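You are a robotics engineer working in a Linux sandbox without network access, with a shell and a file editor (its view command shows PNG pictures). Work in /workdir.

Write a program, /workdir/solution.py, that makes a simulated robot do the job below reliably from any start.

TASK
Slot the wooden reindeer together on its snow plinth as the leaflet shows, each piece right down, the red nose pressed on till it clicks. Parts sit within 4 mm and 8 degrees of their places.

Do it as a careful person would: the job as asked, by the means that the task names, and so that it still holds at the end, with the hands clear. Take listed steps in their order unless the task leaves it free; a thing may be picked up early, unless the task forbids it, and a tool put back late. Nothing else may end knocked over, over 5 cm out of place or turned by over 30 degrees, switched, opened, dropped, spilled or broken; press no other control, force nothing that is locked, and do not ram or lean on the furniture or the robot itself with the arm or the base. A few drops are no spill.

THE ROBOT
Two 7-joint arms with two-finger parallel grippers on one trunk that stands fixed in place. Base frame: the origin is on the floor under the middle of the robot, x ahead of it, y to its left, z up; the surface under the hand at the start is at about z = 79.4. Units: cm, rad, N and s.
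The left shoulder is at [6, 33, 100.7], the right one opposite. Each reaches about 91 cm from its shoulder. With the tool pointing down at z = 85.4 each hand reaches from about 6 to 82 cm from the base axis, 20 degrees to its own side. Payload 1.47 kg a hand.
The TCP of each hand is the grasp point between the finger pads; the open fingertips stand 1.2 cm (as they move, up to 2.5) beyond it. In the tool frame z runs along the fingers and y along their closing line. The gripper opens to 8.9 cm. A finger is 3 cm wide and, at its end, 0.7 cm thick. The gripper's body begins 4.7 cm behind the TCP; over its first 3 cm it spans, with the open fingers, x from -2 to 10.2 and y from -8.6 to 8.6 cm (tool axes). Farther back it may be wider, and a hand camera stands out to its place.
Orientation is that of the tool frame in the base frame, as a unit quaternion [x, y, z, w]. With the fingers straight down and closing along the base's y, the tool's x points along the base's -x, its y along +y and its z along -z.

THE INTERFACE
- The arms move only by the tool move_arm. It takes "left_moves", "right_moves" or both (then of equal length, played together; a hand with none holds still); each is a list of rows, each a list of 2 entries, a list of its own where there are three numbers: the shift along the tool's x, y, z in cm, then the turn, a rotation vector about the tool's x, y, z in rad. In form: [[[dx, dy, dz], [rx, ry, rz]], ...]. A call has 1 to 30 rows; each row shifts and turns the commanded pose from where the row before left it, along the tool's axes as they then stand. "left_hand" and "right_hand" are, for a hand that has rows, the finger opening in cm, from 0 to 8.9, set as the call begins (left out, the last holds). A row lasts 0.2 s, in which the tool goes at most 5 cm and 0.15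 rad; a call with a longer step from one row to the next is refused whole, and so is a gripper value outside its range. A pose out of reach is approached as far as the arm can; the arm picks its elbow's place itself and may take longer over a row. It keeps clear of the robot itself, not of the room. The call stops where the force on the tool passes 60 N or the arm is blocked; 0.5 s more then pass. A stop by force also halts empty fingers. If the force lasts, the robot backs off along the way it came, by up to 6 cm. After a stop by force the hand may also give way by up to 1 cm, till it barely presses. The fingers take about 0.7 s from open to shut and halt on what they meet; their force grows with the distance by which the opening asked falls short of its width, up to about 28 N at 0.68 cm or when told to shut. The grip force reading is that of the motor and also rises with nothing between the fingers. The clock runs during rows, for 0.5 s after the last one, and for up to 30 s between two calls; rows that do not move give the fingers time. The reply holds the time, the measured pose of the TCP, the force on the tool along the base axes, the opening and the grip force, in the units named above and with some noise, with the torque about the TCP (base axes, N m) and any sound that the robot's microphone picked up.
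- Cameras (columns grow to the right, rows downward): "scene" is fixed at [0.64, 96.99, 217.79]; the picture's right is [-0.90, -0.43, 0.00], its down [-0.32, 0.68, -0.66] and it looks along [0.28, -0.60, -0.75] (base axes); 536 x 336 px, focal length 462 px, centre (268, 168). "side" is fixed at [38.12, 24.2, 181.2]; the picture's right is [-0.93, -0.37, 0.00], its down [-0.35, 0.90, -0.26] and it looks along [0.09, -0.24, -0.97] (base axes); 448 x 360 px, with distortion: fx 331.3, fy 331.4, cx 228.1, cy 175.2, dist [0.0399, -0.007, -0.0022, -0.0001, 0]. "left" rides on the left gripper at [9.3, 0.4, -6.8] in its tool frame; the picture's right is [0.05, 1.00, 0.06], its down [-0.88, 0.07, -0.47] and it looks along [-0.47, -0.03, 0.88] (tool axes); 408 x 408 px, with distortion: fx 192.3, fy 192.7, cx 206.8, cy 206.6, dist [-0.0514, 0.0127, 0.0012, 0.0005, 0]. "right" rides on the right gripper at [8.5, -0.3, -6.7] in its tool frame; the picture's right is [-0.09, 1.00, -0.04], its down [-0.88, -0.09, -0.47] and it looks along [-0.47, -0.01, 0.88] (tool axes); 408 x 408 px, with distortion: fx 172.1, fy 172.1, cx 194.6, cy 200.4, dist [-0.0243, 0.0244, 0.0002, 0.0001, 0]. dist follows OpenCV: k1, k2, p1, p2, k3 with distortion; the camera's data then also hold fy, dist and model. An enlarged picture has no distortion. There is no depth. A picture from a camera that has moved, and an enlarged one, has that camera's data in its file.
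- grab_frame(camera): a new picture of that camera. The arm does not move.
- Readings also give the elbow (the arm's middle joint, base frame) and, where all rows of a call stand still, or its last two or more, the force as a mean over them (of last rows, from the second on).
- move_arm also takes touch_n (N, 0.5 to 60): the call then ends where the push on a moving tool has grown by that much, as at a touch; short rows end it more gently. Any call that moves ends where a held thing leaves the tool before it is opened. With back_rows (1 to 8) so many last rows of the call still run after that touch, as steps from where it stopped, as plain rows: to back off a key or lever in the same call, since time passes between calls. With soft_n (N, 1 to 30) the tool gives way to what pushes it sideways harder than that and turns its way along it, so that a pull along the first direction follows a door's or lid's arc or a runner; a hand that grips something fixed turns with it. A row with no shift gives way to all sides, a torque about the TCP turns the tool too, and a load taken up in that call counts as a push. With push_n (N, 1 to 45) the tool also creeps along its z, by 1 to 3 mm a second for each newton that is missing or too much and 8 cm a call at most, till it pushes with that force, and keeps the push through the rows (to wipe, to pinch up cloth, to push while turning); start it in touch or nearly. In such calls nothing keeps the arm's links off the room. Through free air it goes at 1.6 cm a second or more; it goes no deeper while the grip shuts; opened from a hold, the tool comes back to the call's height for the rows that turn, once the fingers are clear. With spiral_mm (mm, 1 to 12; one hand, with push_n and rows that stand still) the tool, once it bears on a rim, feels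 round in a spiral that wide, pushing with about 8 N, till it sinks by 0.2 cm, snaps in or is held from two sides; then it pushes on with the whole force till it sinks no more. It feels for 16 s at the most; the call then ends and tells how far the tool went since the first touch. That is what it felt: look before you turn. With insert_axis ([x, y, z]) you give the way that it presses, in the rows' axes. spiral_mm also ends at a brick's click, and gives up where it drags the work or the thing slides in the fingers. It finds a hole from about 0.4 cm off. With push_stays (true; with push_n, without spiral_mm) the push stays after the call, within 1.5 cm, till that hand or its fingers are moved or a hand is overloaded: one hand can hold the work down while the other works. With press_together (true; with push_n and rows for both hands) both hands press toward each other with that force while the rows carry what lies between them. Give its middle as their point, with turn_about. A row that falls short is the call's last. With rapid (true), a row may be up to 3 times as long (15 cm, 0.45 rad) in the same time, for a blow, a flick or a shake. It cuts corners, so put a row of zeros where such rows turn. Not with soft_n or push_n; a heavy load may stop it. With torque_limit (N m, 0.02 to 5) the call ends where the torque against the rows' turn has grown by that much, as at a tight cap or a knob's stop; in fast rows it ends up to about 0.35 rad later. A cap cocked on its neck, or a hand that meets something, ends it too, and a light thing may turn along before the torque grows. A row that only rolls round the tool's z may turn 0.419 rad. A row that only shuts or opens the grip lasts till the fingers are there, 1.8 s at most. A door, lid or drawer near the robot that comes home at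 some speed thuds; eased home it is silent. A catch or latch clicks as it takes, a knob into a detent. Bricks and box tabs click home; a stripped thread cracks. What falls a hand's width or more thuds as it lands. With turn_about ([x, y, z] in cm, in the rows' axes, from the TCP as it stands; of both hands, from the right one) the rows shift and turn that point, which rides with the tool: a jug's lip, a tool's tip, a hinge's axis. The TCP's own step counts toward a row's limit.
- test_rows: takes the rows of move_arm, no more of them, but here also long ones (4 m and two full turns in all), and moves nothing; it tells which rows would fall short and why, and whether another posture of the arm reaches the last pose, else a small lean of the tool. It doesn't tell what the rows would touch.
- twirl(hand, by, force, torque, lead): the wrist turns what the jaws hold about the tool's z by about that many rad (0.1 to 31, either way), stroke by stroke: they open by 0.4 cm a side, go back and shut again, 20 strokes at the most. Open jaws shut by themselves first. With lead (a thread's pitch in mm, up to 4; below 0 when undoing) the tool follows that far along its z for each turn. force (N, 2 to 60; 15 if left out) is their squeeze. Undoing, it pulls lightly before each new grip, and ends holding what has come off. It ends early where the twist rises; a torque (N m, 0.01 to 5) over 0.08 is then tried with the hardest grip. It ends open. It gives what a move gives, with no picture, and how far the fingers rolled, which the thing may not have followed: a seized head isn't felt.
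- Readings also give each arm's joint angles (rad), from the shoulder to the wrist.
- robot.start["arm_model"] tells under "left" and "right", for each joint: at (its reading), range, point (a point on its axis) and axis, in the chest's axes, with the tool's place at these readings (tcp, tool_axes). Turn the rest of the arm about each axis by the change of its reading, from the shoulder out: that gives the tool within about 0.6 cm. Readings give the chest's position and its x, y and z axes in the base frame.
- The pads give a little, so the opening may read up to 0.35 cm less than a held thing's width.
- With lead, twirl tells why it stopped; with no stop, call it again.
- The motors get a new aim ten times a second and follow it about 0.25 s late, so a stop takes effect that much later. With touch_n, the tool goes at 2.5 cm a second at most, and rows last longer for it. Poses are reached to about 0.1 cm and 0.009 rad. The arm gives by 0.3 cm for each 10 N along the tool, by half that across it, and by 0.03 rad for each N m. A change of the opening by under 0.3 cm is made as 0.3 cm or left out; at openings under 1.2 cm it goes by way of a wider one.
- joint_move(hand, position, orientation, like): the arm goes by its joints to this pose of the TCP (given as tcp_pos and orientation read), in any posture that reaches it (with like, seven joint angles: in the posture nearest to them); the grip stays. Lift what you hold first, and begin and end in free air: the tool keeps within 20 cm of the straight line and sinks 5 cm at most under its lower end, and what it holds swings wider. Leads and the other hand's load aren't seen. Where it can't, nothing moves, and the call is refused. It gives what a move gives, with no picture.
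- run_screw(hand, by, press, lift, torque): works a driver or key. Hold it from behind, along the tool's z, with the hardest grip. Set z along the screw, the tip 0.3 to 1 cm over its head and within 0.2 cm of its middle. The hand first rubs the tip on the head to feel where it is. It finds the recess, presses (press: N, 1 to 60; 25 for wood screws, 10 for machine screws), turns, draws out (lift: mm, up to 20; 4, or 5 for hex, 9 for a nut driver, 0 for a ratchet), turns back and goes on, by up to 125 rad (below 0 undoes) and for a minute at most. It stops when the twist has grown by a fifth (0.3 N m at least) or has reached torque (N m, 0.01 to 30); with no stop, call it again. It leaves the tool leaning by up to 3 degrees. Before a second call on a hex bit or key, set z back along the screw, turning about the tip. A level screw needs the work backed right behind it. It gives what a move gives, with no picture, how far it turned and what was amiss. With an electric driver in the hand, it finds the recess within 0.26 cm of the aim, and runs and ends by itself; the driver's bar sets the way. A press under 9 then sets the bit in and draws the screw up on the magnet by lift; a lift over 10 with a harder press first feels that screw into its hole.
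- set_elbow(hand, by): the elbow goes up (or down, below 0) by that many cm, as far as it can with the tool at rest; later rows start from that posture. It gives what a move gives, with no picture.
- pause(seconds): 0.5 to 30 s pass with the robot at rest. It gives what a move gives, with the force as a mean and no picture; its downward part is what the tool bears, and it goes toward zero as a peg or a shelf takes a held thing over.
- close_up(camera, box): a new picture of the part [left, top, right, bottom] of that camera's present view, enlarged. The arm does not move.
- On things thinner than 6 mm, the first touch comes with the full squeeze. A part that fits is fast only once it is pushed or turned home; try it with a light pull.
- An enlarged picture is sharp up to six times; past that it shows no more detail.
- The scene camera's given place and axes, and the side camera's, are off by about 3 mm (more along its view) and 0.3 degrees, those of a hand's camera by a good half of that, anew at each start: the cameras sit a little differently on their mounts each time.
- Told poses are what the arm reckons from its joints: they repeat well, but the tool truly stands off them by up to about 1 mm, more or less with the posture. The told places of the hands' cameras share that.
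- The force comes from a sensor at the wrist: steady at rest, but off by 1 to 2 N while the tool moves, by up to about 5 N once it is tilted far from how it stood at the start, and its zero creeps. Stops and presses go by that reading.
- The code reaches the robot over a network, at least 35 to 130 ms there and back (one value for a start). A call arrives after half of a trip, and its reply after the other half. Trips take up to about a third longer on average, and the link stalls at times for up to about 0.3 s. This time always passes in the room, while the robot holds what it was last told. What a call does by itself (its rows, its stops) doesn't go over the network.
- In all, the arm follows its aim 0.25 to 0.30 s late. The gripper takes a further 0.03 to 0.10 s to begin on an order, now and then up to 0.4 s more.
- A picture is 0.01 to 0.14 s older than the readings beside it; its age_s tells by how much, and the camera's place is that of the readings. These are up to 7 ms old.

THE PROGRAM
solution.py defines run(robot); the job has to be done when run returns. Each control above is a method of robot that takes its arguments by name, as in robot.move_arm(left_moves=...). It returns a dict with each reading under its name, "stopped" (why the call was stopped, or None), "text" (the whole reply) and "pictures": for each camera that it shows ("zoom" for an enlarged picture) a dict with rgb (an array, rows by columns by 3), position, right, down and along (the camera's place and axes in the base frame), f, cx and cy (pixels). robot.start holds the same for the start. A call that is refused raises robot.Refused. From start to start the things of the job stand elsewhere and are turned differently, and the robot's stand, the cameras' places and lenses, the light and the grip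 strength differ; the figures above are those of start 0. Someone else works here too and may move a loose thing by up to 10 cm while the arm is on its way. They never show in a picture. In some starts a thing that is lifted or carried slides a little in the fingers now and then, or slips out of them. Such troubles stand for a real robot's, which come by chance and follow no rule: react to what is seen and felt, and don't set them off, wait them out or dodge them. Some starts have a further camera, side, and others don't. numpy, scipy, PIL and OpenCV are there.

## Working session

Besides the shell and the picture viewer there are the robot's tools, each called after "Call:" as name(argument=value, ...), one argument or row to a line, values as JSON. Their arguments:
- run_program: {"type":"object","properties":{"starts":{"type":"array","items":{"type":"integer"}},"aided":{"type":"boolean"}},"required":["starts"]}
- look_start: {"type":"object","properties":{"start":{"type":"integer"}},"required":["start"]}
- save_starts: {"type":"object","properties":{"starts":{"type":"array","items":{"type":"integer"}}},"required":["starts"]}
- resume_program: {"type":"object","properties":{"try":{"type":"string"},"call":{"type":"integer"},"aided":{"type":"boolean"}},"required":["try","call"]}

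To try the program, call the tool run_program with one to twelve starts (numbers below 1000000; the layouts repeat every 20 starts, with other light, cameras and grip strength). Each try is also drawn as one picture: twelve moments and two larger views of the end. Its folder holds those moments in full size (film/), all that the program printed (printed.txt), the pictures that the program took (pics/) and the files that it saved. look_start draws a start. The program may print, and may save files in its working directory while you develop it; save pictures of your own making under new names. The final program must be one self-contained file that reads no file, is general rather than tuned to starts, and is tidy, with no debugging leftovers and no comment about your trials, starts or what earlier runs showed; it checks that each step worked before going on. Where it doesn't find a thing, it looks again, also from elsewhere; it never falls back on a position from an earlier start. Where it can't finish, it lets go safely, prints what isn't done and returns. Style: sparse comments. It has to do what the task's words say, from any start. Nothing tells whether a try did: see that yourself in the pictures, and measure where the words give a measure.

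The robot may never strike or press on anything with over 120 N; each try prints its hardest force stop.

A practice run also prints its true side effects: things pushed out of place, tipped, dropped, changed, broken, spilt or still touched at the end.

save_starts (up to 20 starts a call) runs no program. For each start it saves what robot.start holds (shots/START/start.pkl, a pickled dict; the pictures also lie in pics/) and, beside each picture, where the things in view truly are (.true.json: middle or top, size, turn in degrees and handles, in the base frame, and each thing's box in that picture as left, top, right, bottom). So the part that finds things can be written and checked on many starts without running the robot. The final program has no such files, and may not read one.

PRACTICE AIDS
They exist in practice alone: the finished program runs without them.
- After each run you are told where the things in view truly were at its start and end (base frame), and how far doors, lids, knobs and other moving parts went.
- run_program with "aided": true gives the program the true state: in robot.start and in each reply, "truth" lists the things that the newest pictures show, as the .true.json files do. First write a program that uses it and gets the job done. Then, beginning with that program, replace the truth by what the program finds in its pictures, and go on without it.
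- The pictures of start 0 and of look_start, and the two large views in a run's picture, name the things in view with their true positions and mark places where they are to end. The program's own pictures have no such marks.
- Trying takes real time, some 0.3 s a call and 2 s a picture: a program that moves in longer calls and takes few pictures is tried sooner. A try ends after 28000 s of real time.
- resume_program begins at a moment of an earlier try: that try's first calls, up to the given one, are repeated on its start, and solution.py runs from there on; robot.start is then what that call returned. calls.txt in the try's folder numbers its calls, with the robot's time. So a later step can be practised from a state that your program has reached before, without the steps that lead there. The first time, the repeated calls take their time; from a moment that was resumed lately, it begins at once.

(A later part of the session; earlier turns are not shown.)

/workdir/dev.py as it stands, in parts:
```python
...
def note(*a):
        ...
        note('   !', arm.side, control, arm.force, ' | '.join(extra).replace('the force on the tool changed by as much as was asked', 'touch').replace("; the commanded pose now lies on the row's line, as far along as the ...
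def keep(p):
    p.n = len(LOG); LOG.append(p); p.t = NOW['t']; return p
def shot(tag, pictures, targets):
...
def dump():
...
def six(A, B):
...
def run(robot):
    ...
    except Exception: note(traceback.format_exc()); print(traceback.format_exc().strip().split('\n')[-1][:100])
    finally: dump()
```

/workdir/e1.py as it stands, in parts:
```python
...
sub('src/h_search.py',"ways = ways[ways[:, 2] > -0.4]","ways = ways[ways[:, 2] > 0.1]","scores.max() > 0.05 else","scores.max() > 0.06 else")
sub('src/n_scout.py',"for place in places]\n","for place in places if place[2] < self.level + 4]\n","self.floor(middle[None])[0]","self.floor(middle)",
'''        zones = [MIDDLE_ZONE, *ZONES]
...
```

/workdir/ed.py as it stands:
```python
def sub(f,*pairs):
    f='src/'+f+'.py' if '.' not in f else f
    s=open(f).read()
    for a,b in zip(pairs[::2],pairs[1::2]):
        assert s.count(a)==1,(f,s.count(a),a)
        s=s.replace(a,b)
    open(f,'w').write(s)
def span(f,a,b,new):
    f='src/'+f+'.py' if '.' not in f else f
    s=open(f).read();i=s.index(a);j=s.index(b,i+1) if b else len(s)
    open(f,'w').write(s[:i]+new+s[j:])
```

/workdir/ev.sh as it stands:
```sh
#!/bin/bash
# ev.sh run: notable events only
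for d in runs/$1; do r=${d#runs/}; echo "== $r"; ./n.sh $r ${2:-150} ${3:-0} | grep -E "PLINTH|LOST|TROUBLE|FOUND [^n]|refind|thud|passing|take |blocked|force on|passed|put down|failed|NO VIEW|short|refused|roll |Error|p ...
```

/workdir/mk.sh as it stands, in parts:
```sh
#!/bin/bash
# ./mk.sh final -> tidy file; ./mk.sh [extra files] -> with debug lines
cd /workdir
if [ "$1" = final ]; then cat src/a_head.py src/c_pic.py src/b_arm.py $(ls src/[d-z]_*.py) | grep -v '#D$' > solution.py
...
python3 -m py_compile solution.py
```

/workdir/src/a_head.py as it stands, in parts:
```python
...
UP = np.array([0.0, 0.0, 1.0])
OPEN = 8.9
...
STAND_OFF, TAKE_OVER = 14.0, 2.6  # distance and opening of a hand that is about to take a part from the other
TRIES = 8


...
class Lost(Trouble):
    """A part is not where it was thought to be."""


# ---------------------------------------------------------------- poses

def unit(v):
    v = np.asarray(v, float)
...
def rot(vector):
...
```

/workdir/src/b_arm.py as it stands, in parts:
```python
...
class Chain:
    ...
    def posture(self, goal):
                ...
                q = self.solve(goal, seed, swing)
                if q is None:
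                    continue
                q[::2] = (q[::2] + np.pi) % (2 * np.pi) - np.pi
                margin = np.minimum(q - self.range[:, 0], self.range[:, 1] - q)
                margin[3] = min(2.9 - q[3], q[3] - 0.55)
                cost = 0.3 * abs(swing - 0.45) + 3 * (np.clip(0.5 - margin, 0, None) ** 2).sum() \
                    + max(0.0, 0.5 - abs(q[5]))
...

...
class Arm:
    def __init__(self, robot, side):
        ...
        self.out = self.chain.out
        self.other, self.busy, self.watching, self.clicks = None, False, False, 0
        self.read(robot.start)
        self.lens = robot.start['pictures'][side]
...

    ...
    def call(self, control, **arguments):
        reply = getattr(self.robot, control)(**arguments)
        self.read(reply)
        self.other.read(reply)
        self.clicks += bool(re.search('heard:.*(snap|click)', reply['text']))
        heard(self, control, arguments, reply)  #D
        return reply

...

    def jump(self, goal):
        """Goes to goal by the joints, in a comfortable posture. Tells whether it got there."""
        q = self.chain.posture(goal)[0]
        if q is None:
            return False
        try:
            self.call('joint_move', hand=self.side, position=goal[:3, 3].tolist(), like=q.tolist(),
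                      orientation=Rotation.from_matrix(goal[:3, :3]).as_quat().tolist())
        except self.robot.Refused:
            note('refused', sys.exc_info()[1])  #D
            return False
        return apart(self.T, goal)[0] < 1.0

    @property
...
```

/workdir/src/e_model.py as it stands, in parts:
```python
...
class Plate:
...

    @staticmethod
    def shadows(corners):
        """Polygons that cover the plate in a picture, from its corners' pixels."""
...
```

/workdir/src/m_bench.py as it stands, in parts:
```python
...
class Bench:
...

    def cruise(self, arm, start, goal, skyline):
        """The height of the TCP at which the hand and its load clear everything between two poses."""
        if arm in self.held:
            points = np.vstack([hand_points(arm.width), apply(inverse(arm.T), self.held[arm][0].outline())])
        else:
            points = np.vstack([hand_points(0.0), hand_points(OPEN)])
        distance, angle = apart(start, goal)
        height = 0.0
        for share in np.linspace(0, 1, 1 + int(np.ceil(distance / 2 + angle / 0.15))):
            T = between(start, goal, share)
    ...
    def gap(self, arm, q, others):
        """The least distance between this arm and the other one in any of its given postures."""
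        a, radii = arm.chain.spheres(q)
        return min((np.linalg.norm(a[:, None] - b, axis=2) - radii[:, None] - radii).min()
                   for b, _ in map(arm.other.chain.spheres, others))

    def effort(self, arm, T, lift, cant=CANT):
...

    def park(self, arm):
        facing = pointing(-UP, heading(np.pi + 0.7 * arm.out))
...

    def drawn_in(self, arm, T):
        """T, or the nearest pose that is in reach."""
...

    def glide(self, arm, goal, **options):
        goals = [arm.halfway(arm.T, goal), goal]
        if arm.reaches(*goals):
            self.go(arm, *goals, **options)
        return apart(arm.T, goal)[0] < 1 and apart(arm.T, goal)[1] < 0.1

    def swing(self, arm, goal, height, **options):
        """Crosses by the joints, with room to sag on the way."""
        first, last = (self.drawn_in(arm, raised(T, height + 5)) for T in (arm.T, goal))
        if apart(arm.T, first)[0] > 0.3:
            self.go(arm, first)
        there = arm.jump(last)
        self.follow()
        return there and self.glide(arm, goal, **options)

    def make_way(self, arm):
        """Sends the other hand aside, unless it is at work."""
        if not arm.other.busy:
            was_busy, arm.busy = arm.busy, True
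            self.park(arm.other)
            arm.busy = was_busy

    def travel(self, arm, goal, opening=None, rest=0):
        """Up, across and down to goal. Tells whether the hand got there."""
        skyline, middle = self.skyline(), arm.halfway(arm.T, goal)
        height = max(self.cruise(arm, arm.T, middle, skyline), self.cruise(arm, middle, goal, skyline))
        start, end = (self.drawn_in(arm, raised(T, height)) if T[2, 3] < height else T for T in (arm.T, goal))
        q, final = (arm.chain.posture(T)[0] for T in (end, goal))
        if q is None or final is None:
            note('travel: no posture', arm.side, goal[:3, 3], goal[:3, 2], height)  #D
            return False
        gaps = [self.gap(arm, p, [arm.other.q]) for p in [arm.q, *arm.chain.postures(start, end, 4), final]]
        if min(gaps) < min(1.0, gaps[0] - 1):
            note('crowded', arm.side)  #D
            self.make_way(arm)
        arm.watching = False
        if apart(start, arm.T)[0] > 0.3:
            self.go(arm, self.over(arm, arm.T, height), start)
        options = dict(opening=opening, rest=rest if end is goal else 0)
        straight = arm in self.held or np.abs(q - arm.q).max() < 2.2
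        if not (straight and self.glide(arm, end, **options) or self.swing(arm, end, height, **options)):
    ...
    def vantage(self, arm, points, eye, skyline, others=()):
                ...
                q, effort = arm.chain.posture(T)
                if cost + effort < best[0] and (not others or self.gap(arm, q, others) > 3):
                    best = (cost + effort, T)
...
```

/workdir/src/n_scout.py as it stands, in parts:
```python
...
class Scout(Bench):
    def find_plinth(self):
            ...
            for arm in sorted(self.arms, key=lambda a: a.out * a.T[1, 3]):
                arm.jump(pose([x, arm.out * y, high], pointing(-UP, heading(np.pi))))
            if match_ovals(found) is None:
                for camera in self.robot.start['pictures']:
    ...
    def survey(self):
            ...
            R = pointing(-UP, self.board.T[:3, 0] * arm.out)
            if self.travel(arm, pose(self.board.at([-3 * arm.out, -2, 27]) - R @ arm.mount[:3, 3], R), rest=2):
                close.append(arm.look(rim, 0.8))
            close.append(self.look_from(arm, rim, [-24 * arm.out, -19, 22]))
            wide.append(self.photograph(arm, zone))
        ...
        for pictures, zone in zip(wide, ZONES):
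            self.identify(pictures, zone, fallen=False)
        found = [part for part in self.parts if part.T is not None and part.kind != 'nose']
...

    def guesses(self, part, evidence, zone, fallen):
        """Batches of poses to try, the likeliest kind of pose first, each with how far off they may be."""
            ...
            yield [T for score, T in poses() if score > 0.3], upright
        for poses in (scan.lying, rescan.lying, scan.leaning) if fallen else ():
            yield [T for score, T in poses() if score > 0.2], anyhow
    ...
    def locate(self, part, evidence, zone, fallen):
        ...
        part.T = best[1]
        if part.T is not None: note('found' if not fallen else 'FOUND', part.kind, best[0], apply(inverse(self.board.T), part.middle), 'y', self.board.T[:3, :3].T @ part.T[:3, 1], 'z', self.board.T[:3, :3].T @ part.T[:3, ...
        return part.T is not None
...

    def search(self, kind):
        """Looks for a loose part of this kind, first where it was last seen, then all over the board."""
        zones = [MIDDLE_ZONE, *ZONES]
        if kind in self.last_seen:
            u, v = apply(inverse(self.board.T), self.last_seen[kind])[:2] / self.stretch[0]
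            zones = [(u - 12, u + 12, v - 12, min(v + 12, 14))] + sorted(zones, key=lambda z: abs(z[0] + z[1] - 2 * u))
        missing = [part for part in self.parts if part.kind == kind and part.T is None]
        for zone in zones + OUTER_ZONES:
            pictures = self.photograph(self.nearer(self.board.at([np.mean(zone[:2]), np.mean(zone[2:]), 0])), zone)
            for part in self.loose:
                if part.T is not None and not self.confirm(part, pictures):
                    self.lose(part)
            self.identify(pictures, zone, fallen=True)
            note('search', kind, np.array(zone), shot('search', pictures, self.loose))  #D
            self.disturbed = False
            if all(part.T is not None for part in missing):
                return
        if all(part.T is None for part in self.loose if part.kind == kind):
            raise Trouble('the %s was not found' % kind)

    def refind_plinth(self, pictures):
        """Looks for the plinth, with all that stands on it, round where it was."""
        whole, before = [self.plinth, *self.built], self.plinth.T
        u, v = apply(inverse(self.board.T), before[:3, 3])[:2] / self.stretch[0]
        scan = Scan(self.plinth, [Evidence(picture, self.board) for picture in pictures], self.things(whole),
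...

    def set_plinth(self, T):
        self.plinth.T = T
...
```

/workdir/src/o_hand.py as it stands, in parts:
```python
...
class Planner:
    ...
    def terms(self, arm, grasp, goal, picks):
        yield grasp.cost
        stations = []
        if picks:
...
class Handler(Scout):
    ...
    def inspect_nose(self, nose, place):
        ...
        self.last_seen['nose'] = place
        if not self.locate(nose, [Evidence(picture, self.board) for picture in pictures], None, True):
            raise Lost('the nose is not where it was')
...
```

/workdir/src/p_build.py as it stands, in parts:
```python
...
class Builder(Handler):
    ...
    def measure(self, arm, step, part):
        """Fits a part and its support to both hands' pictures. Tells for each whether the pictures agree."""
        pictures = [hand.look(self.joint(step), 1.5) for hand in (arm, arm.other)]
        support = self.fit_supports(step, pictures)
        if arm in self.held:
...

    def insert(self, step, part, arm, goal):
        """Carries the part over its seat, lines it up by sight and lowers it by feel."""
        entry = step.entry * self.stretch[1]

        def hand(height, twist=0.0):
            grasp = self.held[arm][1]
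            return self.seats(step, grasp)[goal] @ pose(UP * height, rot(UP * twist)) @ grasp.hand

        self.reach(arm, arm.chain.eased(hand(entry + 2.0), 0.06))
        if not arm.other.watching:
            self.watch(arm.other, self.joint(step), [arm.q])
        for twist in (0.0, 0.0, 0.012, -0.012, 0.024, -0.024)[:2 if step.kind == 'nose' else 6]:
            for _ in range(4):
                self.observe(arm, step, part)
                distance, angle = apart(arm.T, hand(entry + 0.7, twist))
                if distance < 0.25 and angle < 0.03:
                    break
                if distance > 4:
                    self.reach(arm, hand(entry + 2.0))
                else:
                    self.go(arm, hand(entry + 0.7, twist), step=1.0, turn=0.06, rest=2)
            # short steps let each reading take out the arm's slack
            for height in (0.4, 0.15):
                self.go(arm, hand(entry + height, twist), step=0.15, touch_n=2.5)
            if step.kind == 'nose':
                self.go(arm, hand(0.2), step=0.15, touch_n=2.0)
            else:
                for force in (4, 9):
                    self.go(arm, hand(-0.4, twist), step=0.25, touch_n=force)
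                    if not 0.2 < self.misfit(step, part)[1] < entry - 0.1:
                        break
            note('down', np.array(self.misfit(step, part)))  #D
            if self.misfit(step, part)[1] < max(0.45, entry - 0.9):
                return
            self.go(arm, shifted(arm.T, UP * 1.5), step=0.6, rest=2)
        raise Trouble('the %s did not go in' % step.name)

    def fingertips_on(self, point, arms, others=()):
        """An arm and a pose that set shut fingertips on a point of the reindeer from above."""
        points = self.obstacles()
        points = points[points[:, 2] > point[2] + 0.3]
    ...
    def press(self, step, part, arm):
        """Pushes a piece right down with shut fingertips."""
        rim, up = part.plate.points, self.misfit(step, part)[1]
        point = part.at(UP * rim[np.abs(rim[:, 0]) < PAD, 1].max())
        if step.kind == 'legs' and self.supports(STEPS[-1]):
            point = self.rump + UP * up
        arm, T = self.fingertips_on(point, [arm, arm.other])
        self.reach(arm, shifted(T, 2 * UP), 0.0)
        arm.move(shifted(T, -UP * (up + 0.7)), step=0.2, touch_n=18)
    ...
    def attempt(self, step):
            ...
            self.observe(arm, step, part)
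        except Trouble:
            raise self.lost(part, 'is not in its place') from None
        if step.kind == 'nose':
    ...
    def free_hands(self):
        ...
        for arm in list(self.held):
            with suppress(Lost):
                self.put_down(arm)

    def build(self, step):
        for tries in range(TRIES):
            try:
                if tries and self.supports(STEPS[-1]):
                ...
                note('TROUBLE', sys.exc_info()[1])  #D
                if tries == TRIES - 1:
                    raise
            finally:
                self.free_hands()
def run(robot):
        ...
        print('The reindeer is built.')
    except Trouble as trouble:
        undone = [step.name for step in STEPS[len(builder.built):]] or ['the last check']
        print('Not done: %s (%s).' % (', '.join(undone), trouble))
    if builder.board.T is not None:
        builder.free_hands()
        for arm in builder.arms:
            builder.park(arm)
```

```bash
cd /workdir && cp -r src src_bak5 && python3 - <<'EOF'
from ed import *
sub('b_arm', """        reply = getattr(self.robot, control)(**arguments)
""", """        try:
            reply = getattr(self.robot, control)(**arguments)
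        except self.robot.Refused as refusal:
            note('refused', refusal)  #D
            raise Trouble('the %s arm refused a move' % self.side) from refusal
""", """        q = self.chain.posture(goal)[0]
        if q is None:
            return False
        try:
            self.call('joint_move', hand=self.side, position=goal[:3, 3].tolist(), like=q.tolist(),
                      orientation=Rotation.from_matrix(goal[:3, :3]).as_quat().tolist())
        except self.robot.Refused:
            note('refused', sys.exc_info()[1])  #D
            return False
        return apart(self.T, goal)[0] < 1.0
""", """        with suppress(Trouble):
            self.call('joint_move', hand=self.side, position=goal[:3, 3].tolist(), like=q.tolist(),
                      orientation=Rotation.from_matrix(goal[:3, :3]).as_quat().tolist())
        return self.is_at(goal)

    def is_at(self, goal):
        distance, angle = apart(self.T, goal)
        return distance < 0.9 and angle < 0.15
""", '''def jump(self, goal):
        """Goes to goal by the joints, in a comfortable posture. Tells''', '''def jump(self, goal, q):
        """Goes to goal by the joints, in a posture like q. Tells''',
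"""        self.other, self.busy, self.watching, self.clicks = None, False, False, 0
""", """        self.other, self.busy, self.watching = None, False, False
        self.clicks = self.failures = 0
""")
span('m_bench', "    def park(self, arm):", "    def drawn_in", '''    def park(self, arm, route=(), berth=3.0):
        """Takes a hand aside, as far as is needed to give the other arm's route this berth."""
        spots = [pose([x, y * arm.out, self.level + 27], pointing(-UP, heading(np.pi + turn * arm.out)))
                 for x, y, turn in ((36, 36, 0.7), (34, 54, 0.9), (22, 68, 1.3))]
        gaps = [min(berth, self.gap(arm, arm.chain.posture(T)[0], route)) for T in spots]
        return self.travel(arm, spots[np.argmax(gaps)])

''')
span('m_bench', "    def glide(", "    @staticmethod\n    def over", '''    def glide(self, arm, goal, **options):
        goals = [arm.halfway(arm.T, goal), goal]
        if arm.reaches(*goals):
            self.go(arm, *goals, **options)
        return arm.is_at(goal)

    def jump(self, arm, goal, skyline):
        """Goes by the joints, unless the hand would sweep through something on that way."""
        q = arm.chain.posture(goal)[0]
        if q is None:
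            return False
        sweep = [arm.chain.forward(angles)[0] for angles in np.linspace(arm.q, q, 16)]
        if any(T[2, 3] < self.cruise(arm, T, T, skyline) - 1.5 for T in sweep):
            note('sweep', arm.side, min(T[2, 3] - self.cruise(arm, T, T, skyline) for T in sweep), arm.q, q)  #D
            return False
        there = arm.jump(goal, q)
        self.follow()
        return there

    def swing(self, arm, goal, skyline, **options):
        """Crosses by the joints, above all that stands on the board, since the hand strays and sags on the way."""
        top = max(self.level + 12, *(thing.outline()[:, 2].max() for thing in self.things(self.carried)))
        hang = max(-(self.bulk(arm) @ T[2, :3]).min() for T in (arm.T, goal))
        for height in top + hang + np.array([6.5, 12.0]):
            up, down = ([self.drawn_in(arm, raised(T, z)) for z in np.linspace(T[2, 3], height, 3)[1:]]
                        for T in (arm.T, goal))
            if apart(arm.T, up[1])[0] > 0.3:
                self.go(arm, *up)
            if self.jump(arm, down[1], skyline):
                self.go(arm, down[0], goal, **options)
                break
        return arm.is_at(goal)

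    def make_way(self, arm, route, berth):
        """Sends the other hand aside, unless it is at work."""
        if not arm.other.busy:
            was_busy, arm.busy = arm.busy, True
            self.park(arm.other, route, berth)
            arm.busy = was_busy

    def travel(self, arm, goal, opening=None, rest=0):
        """Up, across and down to goal. Tells whether the hand got there."""
        skyline, middle = self.skyline(), arm.halfway(arm.T, goal)
        height = max(self.cruise(arm, arm.T, middle, skyline), self.cruise(arm, middle, goal, skyline))
        start, end = (self.drawn_in(arm, raised(T, height)) if T[2, 3] < height else T for T in (arm.T, goal))
        q, final = (arm.chain.posture(T)[0] for T in (end, goal))
        if q is None or final is None:
            note('travel: no posture', arm.side, goal[:3, 3], goal[:3, 2], height)  #D
            return False
        route = [arm.q, *arm.chain.postures(start, end, 4), final]
        gaps = [self.gap(arm, angles, [arm.other.q]) for angles in route]
        if min(gaps) < min(1.0, gaps[0] - 1) or gaps[-1] < 0:
            note('crowded', arm.side)  #D
            self.make_way(arm, route, 3.0)
        arm.watching = False
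        if apart(start, arm.T)[0] > 0.3:
            self.go(arm, self.over(arm, arm.T, height), start)
        options = dict(opening=opening, rest=rest if end is goal else 0)
        straight = arm in self.held or np.abs(q - arm.q).max() < 2.2
        if not (straight and self.glide(arm, end, **options) or self.swing(arm, end, skyline, **options)):
            self.make_way(arm, route, 10.0)
            if not (self.glide(arm, end, **options) or self.swing(arm, end, skyline, **options)):
                note('travel failed', arm.side, arm.q, q)  #D
                return False
        for _ in range(2):
            # near full stretch the elbow has to be just right
            if final[3] < 1.1 and np.abs(q - arm.q).max() > 0.25:
                note('elbow', arm.side, arm.q, q)  #D
                if not arm.is_at(end):
                    self.go(arm, self.over(arm, arm.T, height), end)
                self.swing(arm, end, skyline) if not self.jump(arm, end, skyline) else None
            if apart(arm.T, goal)[0] > 0.3:
                if self.go(arm, self.over(arm, goal, height), goal, step=3.0, rest=rest)['stopped']:
                    break
            if apart(arm.T, goal)[0] > 0.4: note('travel short', arm.side, *apart(arm.T, goal), arm.q, final)  #D
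            if arm.is_at(goal):
                return True
        return False

''')
sub('m_bench', """                self.swing(arm, end, skyline) if not self.jump(arm, end, skyline) else None
""", """                if not self.jump(arm, end, skyline):
                    self.swing(arm, end, skyline)
""", '''    def cruise(self, arm, start, goal, skyline):
        """The height of the TCP at which the hand and its load clear everything between two poses."""
        if arm in self.held:
            points = np.vstack([hand_points(arm.width), apply(inverse(arm.T), self.held[arm][0].outline())])
        else:
            points = np.vstack([hand_points(0.0), hand_points(OPEN)])
        distance, angle = apart(start, goal)
        height = 0.0
''', '''    def bulk(self, arm):
        """Points on the hand and its load, in the tool's axes."""
        if arm in self.held:
            return np.vstack([hand_points(arm.width), apply(inverse(arm.T), self.held[arm][0].outline())])
        return np.vstack([hand_points(0.0), hand_points(OPEN)])

    def cruise(self, arm, start, goal, skyline):
        """The height of the TCP at which the hand and its load clear everything between two poses."""
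        distance, angle = apart(start, goal)
        points, height = self.bulk(arm), 0.0
''', '''        a, radii = arm.chain.spheres(q)
        return min((np.linalg.norm(a[:, None] - b, axis=2) - radii[:, None] - radii).min()
                   for b, _ in map(arm.other.chain.spheres, others))
''', '''        if q is None:
            return -np.inf
        a, radii = arm.chain.spheres(q)
        return min(((cdist(a, b) - radii[:, None] - radii).min() for b, _ in map(arm.other.chain.spheres, others)),
                   default=np.inf)
''', "(not others or self.gap(arm, q, others) > 3)", "self.gap(arm, q, others) > 3",
"""rest=2):
            raise Trouble('the %s hand did not""", """rest=2):
            arm.failures += 1
            raise Trouble('the %s hand did not""")
sub('n_scout', """                arm.jump(pose([x, arm.out * y, high], pointing(-UP, heading(np.pi))))
""", """                T = pose([x, arm.out * y, high], pointing(-UP, heading(np.pi)))
                q = arm.chain.posture(T)[0]
                if q is not None:
                    arm.jump(T, q)
""")
sub('o_hand', "        yield grasp.cost\n", "        yield grasp.cost + arm.failures\n")
sub('p_build', """        for tries in range(TRIES):
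""", """        self.left.failures = self.right.failures = 0
        for tries in range(TRIES):
""")
span('p_build', "    def insert(", "    def fingertips_on", '''    def insert(self, step, part, arm, goal):
        """Carries the part over its seat, lines it up by sight and lowers it by feel."""
        entry = step.entry * self.stretch[1]

        def hand(height, aside=0.0, twist=0.0):
            grasp = self.held[arm][1]
            return self.seats(step, grasp)[goal] @ pose([0, aside, height], rot(UP * twist)) @ grasp.hand

        def lower(height, nudge, force, pace=0.15):
            # the wrist turns only in coarse steps, so the foot of the part is aimed by shifting alone
            foot = (hand(height, *nudge) @ inverse(self.held[arm][1].hand))[:3, 3]
            self.go(arm, shifted(arm.T, foot - part.T[:3, 3]), step=pace, touch_n=force)

        self.check_plinth(arm.other)
        self.reach(arm, arm.chain.eased(hand(entry + 2.0), 0.06))
        if not arm.other.watching:
            self.watch(arm.other, self.joint(step), [arm.q])
        for nudge in NUDGES[:2] if step.kind == 'nose' else NUDGES:
            for _ in range(4):
                self.observe(arm, step, part)
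                distance, angle = apart(arm.T, hand(entry + 0.7, *nudge))
                if distance < 0.25 and angle < 0.03:
                    break
                if distance > 4:
                    self.reach(arm, hand(entry + 2.0))
                else:
                    self.go(arm, hand(entry + 0.7, *nudge), step=1.0, turn=0.06, rest=2)
            if apart(arm.T, hand(0.0, *nudge))[1] > 0.008:
                self.go(arm, hand(entry + 0.55, *nudge), step=0.15, touch_n=2.5)
            for height in (0.35, 0.15):
                lower(entry + height, nudge, 2.5)
            if step.kind == 'nose':
                lower(0.2, nudge, 2.0)
            else:
                lower(-0.4, nudge, 4, 0.25)
                if 0.2 < self.misfit(step, part)[1] < entry - 0.1:
                    lower(-0.4, NUDGES[0], 9, 0.25)
            note('down', np.array(self.misfit(step, part)), six(self.seats(step, self.held[arm][1])[goal], part.T))  #D
            if self.misfit(step, part)[1] < max(0.45, entry - 0.9):
                return
            self.go(arm, shifted(arm.T, UP * 1.5), step=0.6, rest=2)
        raise Trouble('the %s did not go in' % step.name)

''')
sub('a_head', "TRIES = 8\n", """NUDGES = [(0, 0), (0, 0), (0.06, 0), (-0.06, 0), (0, 0.018), (0, -0.018), (0.12, 0), (-0.12, 0)]  # aside, twist
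TRIES = 8
""")
sub('p_build', """        pictures = [hand.look(self.joint(step), 1.5) for hand in (arm, arm.other)]
""", """        points = np.vstack([self.joint(step), part.T[:3, 3] + 2 * spiral(6)])
        pictures = [hand.look(points, 1.5) for hand in (arm, arm.other)]
""", """        rim, up = part.plate.points, self.misfit(step, part)[1]
        point = part.at(UP * rim[np.abs(rim[:, 0]) < PAD, 1].max())
        if step.kind == 'legs' and self.supports(STEPS[-1]):
            point = self.rump + UP * up
        arm, T = self.fingertips_on(point, [arm, arm.other])
""", """        up, bodies = self.misfit(step, part)[1], self.supports(STEPS[-1])
        # legs that already bear the body are pressed through its back
        T = bodies[0].T @ pose([step.x / 2 * self.stretch[0], 0, 0]) if step.kind == 'legs' and bodies else part.T
        points = apply(inverse(T), np.vstack([thing.cloud() for thing in {part, *self.built}]))
        top = points[np.linalg.norm(points[:, :2], axis=1) < 1.2, 2].max()
        arm, T = self.fingertips_on(apply(T, UP * top), [arm, arm.other])
""")
sub('n_scout', "    def set_plinth(", '''    def check_plinth(self, arm):
        before = self.plinth.T
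        there = self.confirm(self.plinth, [arm.look()])
        self.plinth.T = before
        if not there:
            self.refind_plinth([hand.look() for hand in self.arms])

    def set_plinth(''')
EOF
cat src/d_shapes.py | tail -22
```

```text
    'saddle': [(0.32, 2.8), (0.32, 0.3), (0.52, 0), (2.05, 0), (2.65, 1.0), (2.8, 2.5), (2.7, 3.95),
               (2.0, 5.75), (0.85, 6.39)],
    'tail': [(0.32, 1.2), (0.32, 0.3), (0.52, 0), (1.2, 0), (1.39, 3.0), (1.0, 4.35), (0, 5.6)],
    'ears': [(0.32, 1.2), (0.32, 0.3), (0.52, 0), (1.42, 0), (1.48, 1.25), (2.5, 1.45), (3.6, 2.35), (4.02, 3.4),
             (3.9, 3.55), (2.8, 3.38), (1.12, 2.42), (0.82, 2.68)],
    'antlers': [(0.32, 1.4), (0.32, 0.3), (0.52, 0), (1.5, 0), (1.5, 2.05), (1.25, 2.6), (2.3, 3.9), (3.05, 4.95),
                (5.0, 5.5), (6.03, 7.1), (5.95, 7.5), (5.5, 7.5), (4.55, 6.1), (3.72, 5.9), (4.0, 7.5),
                (5.25, 8.55), (5.3, 9.0), (4.9, 9.15), (4.22, 8.7), (4.25, 9.35), (3.85, 9.68), (3.4, 9.4),
                (3.12, 7.85), (2.5, 8.5), (2.1, 8.5), (1.98, 8.1), (2.9, 6.85), (2.8, 6.3), (1.88, 4.95),
                (1.45, 5.9), (1.5, 7.1), (1.2, 7.35), (0.87, 7.15), (0.8, 5.7), (1.33, 4.2), (0.5, 3.15)],
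}
BODY_OUTLINE = [
    (-7.0, 0), (-5.72, 0), (-5.52, 0.3), (-5.52, 2.0), (-4.88, 2.0), (-4.88, 0.3), (-4.68, 0), (4.68, 0),
    (4.88, 0.3), (4.88, 2.0), (5.52, 2.0), (5.52, 0.3), (5.72, 0), (6.6, 0), (7.4, 0.45), (8.2, 2.4), (8.6, 5.4),
    (9.35, 7.75), (10.8, 8.25), (13.7, 8.6), (14.4, 9.4), (14.2, 10.42), (12.2, 10.42), (11.6, 10.8),
    (10.45, 11.65), (9.82, 11.7), (9.62, 11.4), (9.62, 10.4), (8.98, 10.4), (8.98, 11.4), (8.78, 11.7),
    (7.52, 11.7), (7.32, 11.4), (7.32, 10.4), (6.68, 10.4), (6.68, 11.4), (6.48, 11.7), (6.0, 11.6), (5.35, 7.5),
    (4.35, 5.6), (3.1, 5.2), (2.92, 4.9), (2.92, 3.2), (2.28, 3.2), (2.28, 4.7), (2.08, 5.0), (0.52, 5.0),
    (0.32, 4.7), (0.32, 3.2), (-0.32, 3.2), (-0.32, 4.7), (-0.52, 5.0), (-2.08, 5.0), (-2.28, 4.7), (-2.28, 3.2),
    (-2.92, 3.2), (-2.92, 4.7), (-3.12, 5.0), (-6.68, 5.05), (-6.88, 4.7), (-6.88, 3.8), (-7.52, 3.8),
    (-7.52, 4.7), (-7.7, 5.0), (-8.15, 4.8), (-8.62, 3.1), (-8.2, 0.9)]
```

```bash
cd /workdir && python3 - <<'EOF'
from ed import *
sub('p_build', "arm.chain.eased(hand(entry + 2.0), 0.06))", "arm.chain.eased(hand(entry + 3.5), 0.09))",
"""                if tries == TRIES - 1:
                    raise
""", """                if tries == TRIES - 1 or isinstance(trouble, Gone):
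                    raise
""", """            except Trouble:
                note('TROUBLE', sys.exc_info()[1])  #D""", """            except Trouble as trouble:
                note('TROUBLE', trouble)  #D""",
"""    if builder.board.T is not None:
        builder.free_hands()
        for arm in builder.arms:
            builder.park(arm)
""", """    if builder.board.T is not None:
        builder.free_hands()
        for arm in builder.arms:
            with suppress(Trouble):
                builder.park(arm)
""", "            with suppress(Lost):\n", "            with suppress(Trouble):\n")
sub('a_head', '''    """A part is not where it was thought to be."""
''', '''    """A part is not where it was thought to be."""


class Gone(Trouble):
    """A part is nowhere to be found."""
''', "TRIES = 8\n", "STANDING, LYING, LEANING = range(3)  # how far a search goes\nTRIES = 8\n")
s = open('src/n_scout.py').read()
s = s.replace('fallen=False', 'STANDING').replace('zone, fallen)', 'zone, extent)').replace("if not fallen else", "if not extent else")
open('src/n_scout.py', 'w').write(s)
sub('n_scout', "        for poses in (scan.lying, rescan.lying, scan.leaning) if fallen else ():", "        for poses in [scan.lying, rescan.lying] * (extent >= LYING) + [scan.leaning] * (extent >= LEANING):")
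span('n_scout', "    def search(", "    def refind_plinth", '''    def search(self, kind):
        """Looks for a loose part of this kind, first where it was last seen, then all over the board and round it."""
        zones, places = [MIDDLE_ZONE, *ZONES], []
        if kind in self.last_seen:
            u, v = apply(inverse(self.board.T), self.last_seen[kind])[:2] / self.stretch[0]
            places.append(((u - 12, u + 12, v - 12, min(v + 12, 14)), LEANING))
            zones.sort(key=lambda zone: abs(zone[0] + zone[1] - 2 * u))
        places += [(zone, LYING) for zone in zones + OUTER_ZONES]
        places += [(np.add(zone, [4, 4, 3, 3]), LEANING) for zone in zones]
        missing = [part for part in self.parts if part.kind == kind and part.T is None]
        for zone, extent in places:
            pictures = self.photograph(self.nearer(self.board.at([np.mean(zone[:2]), np.mean(zone[2:]), 0])), zone)
            for part in self.loose:
                if part.T is not None and not self.confirm(part, pictures):
                    self.lose(part)
            self.identify(pictures, zone, extent)
            note('search', kind, np.array(zone), shot('search', pictures, self.loose), usage())  #D
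            self.disturbed = False
            if all(part.T is not None for part in missing):
                return
        if all(part.T is None for part in self.loose if part.kind == kind):
            raise Gone('the %s was not found' % kind)

''')
sub('o_hand', "None, True):", "None, LYING):")
sub('dev.py', "def keep(p):", """def usage():
    import resource
    return 'cpu %d s, %d MB' % (time.process_time(), resource.getrusage(resource.RUSAGE_SELF).ru_maxrss // 1024)
def keep(p):""", "    finally: dump()", "    finally: note('END', usage()); dump()")
EOF
sed -i 's/PLINTH|LOST/END|sweep|search|PLINTH|LOST/' ev.sh; ./mk.sh
```

```text
(no output)
```

Call:
run_program(
  starts=[14,34,120,125,127,128,129,137],
  aided=true,
)

```text
start 14: the program ran to its end; ended at 695 s after 459 calls; force stops 0; side effects: none; picture: runs/038_start14/film.png
truly, at the start (base frame, cm): pair of legs middle [72.4, 28.9, 87.2], turned 15.0 degrees; pair of legs middle [70.5, 17.1, 87.2], turned -171.0 degrees; reindeer rib middle [62.7, 31.5, 84.2], turned 83.0 degrees; reindeer rib middle [61.3, 19.4, 84.2], turned 83.0 degrees; red saddle middle [52.4, 26.6, 84.5], turned 83.0 degrees; white tail middle [46.4, -15.9, 84.1], turned 83.0 degrees; pair of ears middle [47.7, -29.6, 83.1], turned 77.0 degrees; pair of antlers middle [55.1, -25.1, 86.1], turned 83.0 degrees; reindeer body middle [65.7, -26.7, 87.1], turned -97.0 degrees; red nose middle [41.4, -10.9, 81.4], turned 165.0 degrees; reindeer board middle [58.5, -0.9, 81.6], turned -97.0 degrees; snow plinth middle [63.2, -0.4, 82.3], turned -97.0 degrees
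truly, at the end (base frame, cm): pair of legs middle [63.9, 4.9, 87.8], turned -7.0 degrees; pair of legs middle [62.6, -5.6, 87.8], turned 173.0 degrees; reindeer rib middle [63.6, 2.3, 92.9], turned 174.0 degrees; reindeer rib middle [62.9, -3.0, 92.9], turned 173.0 degrees; red saddle middle [63.2, -0.4, 93.1], turned -6.0 degrees; white tail middle [64.0, 6.9, 94.8], turned -7.0 degrees; pair of ears middle [62.4, -7.6, 100.4], turned -7.0 degrees; pair of antlers middle [62.1, -9.9, 103.2], turned 173.0 degrees; reindeer body middle [62.9, -3.4, 95.4], turned -97.0 degrees; red nose middle [61.7, -14.1, 100.7], turned -84.0 degrees
The reindeer is built.

start 34: the program ran to its end; ended at 1008 s after 582 calls; force stops 0; side effects: none; picture: runs/038_start34/film.png
truly, at the start (base frame, cm): pair of legs middle [72.4, 28.9, 87.2], turned 15.0 degrees; pair of legs middle [70.5, 17.1, 87.2], turned -171.0 degrees; reindeer rib middle [62.7, 31.5, 84.2], turned 83.0 degrees; reindeer rib middle [61.3, 19.4, 84.2], turned 83.0 degrees; red saddle middle [52.4, 26.6, 84.5], turned 83.0 degrees; white tail middle [46.4, -15.9, 84.1], turned 83.0 degrees; pair of ears middle [47.7, -29.6, 83.1], turned 77.0 degrees; pair of antlers middle [55.1, -25.1, 86.1], turned 83.0 degrees; reindeer body middle [65.7, -26.7, 87.1], turned -97.0 degrees; red nose middle [38.7, -11.0, 81.4], turned -86.0 degrees; reindeer board middle [58.5, -0.9, 81.6], turned -97.0 degrees; snow plinth middle [63.2, -0.4, 82.3], turned -97.0 degrees
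truly, at the end (base frame, cm): pair of legs middle [63.9, 5.1, 87.8], turned -6.0 degrees; pair of legs middle [62.7, -5.4, 87.8], turned 174.0 degrees; reindeer rib middle [63.6, 2.5, 92.9], turned -7.0 degrees; reindeer rib middle [63.0, -2.8, 92.9], turned 173.0 degrees; red saddle middle [63.3, 0.0, 94.5], turned -6.0 degrees; white tail middle [46.5, -15.9, 84.1], turned 83.0 degrees; pair of ears middle [47.7, -29.6, 83.1], turned 77.0 degrees; pair of antlers middle [55.1, -25.1, 86.1], turned 83.0 degrees; reindeer body middle [63.0, -3.1, 95.4], turned -96.0 degrees; red nose middle [61.7, -13.8, 100.7], turned 62.0 degrees
Not done: saddle, tail, ears, antlers (the saddle was not found).

start 120: the program ran to its end; ended at 587 s after 396 calls; force stops 0; side effects: none; picture: runs/038_start120/film.png
truly, at the start (base frame, cm): pair of legs middle [70.1, 26.9, 86.0], turned 29.0 degrees; pair of legs middle [68.8, 15.9, 86.0], turned 82.0 degrees; reindeer rib middle [58.4, 29.7, 83.1], turned -115.0 degrees; reindeer rib middle [58.9, 17.3, 83.1], turned 82.0 degrees; red saddle middle [49.9, 24.9, 83.4], turned 82.0 degrees; white tail middle [44.3, -18.8, 83.0], turned 92.0 degrees; pair of ears middle [40.6, -33.3, 82.0], turned 82.0 degrees; pair of antlers middle [51.4, -28.4, 85.0], turned 81.0 degrees; reindeer body middle [62.2, -30.3, 86.0], turned -98.0 degrees; red nose middle [43.0, -12.9, 81.1], turned -136.0 degrees; reindeer board middle [55.4, -3.5, 80.5], turned -98.0 degrees; snow plinth middle [60.3, -3.1, 81.1], turned -98.0 degrees
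truly, at the end (base frame, cm): pair of legs middle [61.0, 2.1, 86.6], turned -8.0 degrees; pair of legs middle [59.6, -8.7, 86.6], turned 172.0 degrees; reindeer rib middle [60.7, -0.6, 91.7], turned 172.0 degrees; reindeer rib middle [59.9, -6.0, 91.7], turned 173.0 degrees; red saddle middle [60.3, -3.3, 92.0], turned 172.0 degrees; white tail middle [61.3, 4.2, 93.7], turned 172.0 degrees; pair of ears middle [59.3, -10.7, 99.3], turned -8.0 degrees; pair of antlers middle [59.0, -13.1, 102.1], turned -8.0 degrees; reindeer body middle [59.9, -6.4, 94.2], turned -98.0 degrees; red nose middle [58.4, -17.4, 99.6], turned -136.0 degrees; brass candle cup middle [61.3, -52.3, 81.8], turned -105.0 degrees
The reindeer is built.

start 125: the program ran to its end; ended at 617 s after 424 calls; force stops 0; side effects: none; picture: runs/038_start125/film.png
truly, at the start (base frame, cm): pair of legs middle [54.5, 25.0, 88.5], turned -98.0 degrees; pair of legs middle [52.8, 12.6, 88.5], turned 132.0 degrees; reindeer rib middle [43.8, 26.8, 85.5], turned 81.0 degrees; reindeer rib middle [41.7, 15.9, 85.5], turned 81.0 degrees; red saddle middle [35.6, 22.0, 85.8], turned 81.0 degrees; white tail middle [28.7, -17.8, 85.4], turned 81.0 degrees; pair of ears middle [26.7, -31.1, 84.4], turned 81.0 degrees; pair of antlers middle [38.6, -25.3, 87.4], turned 98.0 degrees; reindeer body middle [46.5, -28.6, 88.4], turned -99.0 degrees; red nose middle [25.3, -12.8, 83.5], turned -179.0 degrees; snow plinth middle [44.9, -3.7, 83.5], turned -99.0 degrees; reindeer board middle [40.4, -4.0, 82.8], turned -99.0 degrees; reindeer leaflet middle [69.4, -4.4, 95.3], turned -90.0 degrees
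truly, at the end (base frame, cm): pair of legs middle [45.7, 1.3, 89.1], turned -8.0 degrees; pair of legs middle [44.3, -8.6, 89.1], turned 172.0 degrees; reindeer rib middle [45.3, -1.2, 94.3], turned -8.0 degrees; reindeer rib middle [44.6, -6.1, 94.3], turned -8.0 degrees; red saddle middle [45.0, -3.7, 94.6], turned -8.0 degrees; white tail middle [46.0, 3.2, 96.2], turned -8.0 degrees; pair of ears middle [44.0, -10.4, 101.9], turned 172.0 degrees; pair of antlers middle [43.7, -12.6, 104.8], turned 172.0 degrees; reindeer body middle [44.6, -6.4, 96.8], turned -98.0 degrees; red nose middle [43.1, -16.5, 102.3], turned -177.0 degrees; brass candle cup middle [50.4, -60.4, 84.2], turned -140.0 degrees; brass candle cup middle [56.7, -59.8, 84.2], turned -128.0 degrees; reindeer board middle [40.4, -4.0, 82.8], turned -99.0 degrees; snow plinth middle [45.0, -3.6, 83.5], turned -98.0 degrees; beeswax candle middle [64.1, -58.5, 86.9], turned -99.0 degrees
The reindeer is built.

start 127: the program ran to its end; ended at 603 s after 403 calls; force stops 0; side effects: none; picture: runs/038_start127/film.png
truly, at the start (base frame, cm): pair of legs middle [62.1, 24.4, 74.0], turned -154.0 degrees; pair of legs middle [60.5, 14.5, 74.0], turned 1.0 degrees; reindeer rib middle [53.7, 27.4, 71.2], turned 80.0 degrees; reindeer rib middle [51.6, 16.1, 71.2], turned 80.0 degrees; red saddle middle [41.9, 24.3, 71.4], turned 65.0 degrees; white tail middle [37.2, -13.6, 71.1], turned 100.0 degrees; pair of ears middle [30.9, -29.6, 70.1], turned 92.0 degrees; pair of antlers middle [43.1, -25.0, 73.0], turned 80.0 degrees; reindeer body middle [50.5, -26.4, 74.0], turned -102.0 degrees; red nose middle [34.9, -10.7, 69.2], turned -165.0 degrees; snow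 plinth middle [52.1, -2.4, 69.2], turned -100.0 degrees; reindeer board middle [47.7, -2.5, 68.6], turned -100.0 degrees; reindeer leaflet middle [78.0, -3.4, 80.2], turned -101.0 degrees
truly, at the end (base frame, cm): pair of legs middle [53.1, 2.4, 74.6], turned 170.0 degrees; pair of legs middle [51.4, -7.3, 74.6], turned -10.0 degrees; reindeer rib middle [52.7, 0.0, 79.5], turned 170.0 degrees; reindeer rib middle [51.8, -4.9, 79.5], turned -10.0 degrees; red saddle middle [52.2, -2.5, 79.8], turned -10.0 degrees; white tail middle [53.4, 4.3, 81.4], turned 170.0 degrees; pair of ears middle [51.0, -9.1, 86.9], turned 170.0 degrees; pair of antlers middle [50.7, -11.3, 89.6], turned -11.0 degrees; reindeer body middle [51.7, -5.2, 82.0], turned -100.0 degrees; red nose middle [50.0, -15.1, 87.2], turned 165.0 degrees; brass candle cup middle [49.2, -55.0, 69.8], turned -87.0 degrees; brass candle cup middle [54.9, -61.2, 69.8], turned -122.0 degrees; brass candle cup middle [60.4, -57.2, 69.8], turned -127.0 degrees; reindeer board middle [47.7, -2.6, 68.6], turned -100.0 degrees
The reindeer is built.

start 128: the program ran to its end; ended at 825 s after 579 calls; force stops 0; side effects: none; picture: runs/038_start128/film.png
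truly, at the start (base frame, cm): pair of legs middle [67.0, 29.2, 90.4], turned -158.0 degrees; pair of legs middle [66.4, 15.2, 90.4], turned -36.0 degrees; reindeer rib middle [54.3, 27.9, 87.4], turned 95.0 degrees; reindeer rib middle [56.8, 15.2, 87.4], turned 90.0 degrees; red saddle middle [47.2, 21.4, 87.7], turned 90.0 degrees; white tail middle [45.9, -21.1, 87.3], turned 90.0 degrees; pair of ears middle [43.9, -37.0, 86.2], turned 90.0 degrees; pair of antlers middle [55.4, -29.3, 89.3], turned 90.0 degrees; reindeer body middle [66.0, -29.8, 90.4], turned -90.0 degrees; red nose middle [43.0, -7.0, 85.3], turned 129.0 degrees; reindeer board middle [56.1, -5.0, 84.7], turned -90.0 degrees; snow plinth middle [60.7, -4.0, 85.3], turned -90.0 degrees
truly, at the end (base frame, cm): pair of legs middle [60.9, 1.2, 91.0], turned 180.0 degrees; pair of legs middle [60.8, -9.4, 91.0], turned 0.0 degrees; reindeer rib middle [60.8, -1.5, 96.4], turned 0.0 degrees; reindeer rib middle [60.8, -6.8, 96.4], turned 180.0 degrees; red saddle middle [60.8, -4.1, 96.7], turned 180.0 degrees; white tail middle [60.9, 3.2, 98.4], turned 0.0 degrees; pair of ears middle [60.8, -11.3, 104.2], turned 0.0 degrees; pair of antlers middle [60.8, -13.6, 107.1], turned 0.0 degrees; reindeer body middle [60.8, -7.1, 99.0], turned -90.0 degrees; red nose middle [60.8, -17.8, 104.6], turned -161.0 degrees
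The reindeer is built.

start 129: the program ran to its end; ended at 607 s after 405 calls; force stops 0; side effects: none; picture: runs/038_start129/film.png
truly, at the start (base frame, cm): pair of legs middle [61.2, 32.5, 85.7], turned 105.0 degrees; pair of legs middle [65.3, 23.6, 85.7], turned -15.0 degrees; reindeer rib middle [51.2, 30.8, 82.7], turned 95.0 degrees; reindeer rib middle [56.4, 19.4, 82.7], turned 104.0 degrees; red saddle middle [46.7, 22.7, 83.0], turned 103.0 degrees; white tail middle [54.6, -20.4, 82.6], turned 104.0 degrees; pair of ears middle [59.4, -33.3, 81.6], turned 110.0 degrees; pair of antlers middle [66.4, -26.3, 84.6], turned 102.0 degrees; reindeer body middle [77.3, -24.0, 85.7], turned -76.0 degrees; red nose middle [53.3, -14.5, 80.7], turned -75.0 degrees
truly, at the end (base frame, cm): pair of legs middle [64.0, 6.0, 86.3], turned -166.0 degrees; pair of legs middle [66.6, -4.7, 86.3], turned 14.0 degrees; reindeer rib middle [64.7, 3.3, 91.6], turned 13.0 degrees; reindeer rib middle [65.9, -2.0, 91.6], turned -166.0 degrees; red saddle middle [65.3, 0.7, 91.9], turned -166.0 degrees; white tail middle [63.5, 8.1, 93.6], turned 13.0 degrees; pair of ears middle [67.1, -6.6, 99.3], turned -166.0 degrees; pair of antlers middle [67.7, -9.0, 102.2], turned -166.0 degrees; reindeer body middle [66.0, -2.4, 94.1], turned -76.0 degrees; red nose middle [68.7, -13.3, 99.6], turned -62.0 degrees
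The reindeer is built.

start 137: the program ran to its end; ended at 720 s after 464 calls; force stops 0; side effects: none; picture: runs/038_start137/film.png
truly, at the start (base frame, cm): pair of legs middle [80.0, 32.5, 85.4], turned 12.0 degrees; pair of legs middle [78.0, 22.5, 85.4], turned 163.0 degrees; reindeer rib middle [70.3, 35.4, 82.3], turned 76.0 degrees; reindeer rib middle [67.3, 23.3, 82.3], turned 76.0 degrees; red saddle middle [59.3, 31.7, 82.6], turned 76.0 degrees; white tail middle [48.1, -10.3, 82.2], turned 76.0 degrees; pair of ears middle [43.2, -23.3, 81.1], turned 86.0 degrees; pair of antlers middle [55.7, -20.7, 84.3], turned 76.0 degrees; reindeer body middle [68.5, -22.9, 85.3], turned -105.0 degrees; red nose middle [50.6, -2.9, 80.2], turned -159.0 degrees; reindeer board middle [62.0, 3.3, 79.6], turned -104.0 degrees; snow plinth middle [66.8, 3.3, 80.2], turned -104.0 degrees
truly, at the end (base frame, cm): pair of legs middle [68.2, 8.5, 86.0], turned -14.0 degrees; pair of legs middle [65.6, -2.0, 86.0], turned 166.0 degrees; reindeer rib middle [67.5, 5.8, 91.3], turned 166.0 degrees; reindeer rib middle [66.3, 0.6, 91.3], turned 166.0 degrees; red saddle middle [66.9, 3.2, 91.6], turned -14.0 degrees; white tail middle [68.7, 10.4, 93.3], turned 166.0 degrees; pair of ears middle [65.2, -3.9, 99.1], turned 163.0 degrees; pair of antlers middle [64.6, -6.2, 102.0], turned -13.0 degrees; reindeer body middle [66.2, 0.3, 93.9], turned -104.0 degrees; red nose middle [63.6, -10.4, 99.5], turned -161.0 degrees; brass candle cup middle [61.5, -50.5, 80.9], turned -84.0 degrees; brass candle cup middle [61.1, -61.5, 80.9], turned -64.0 degrees
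The reindeer is built.
```

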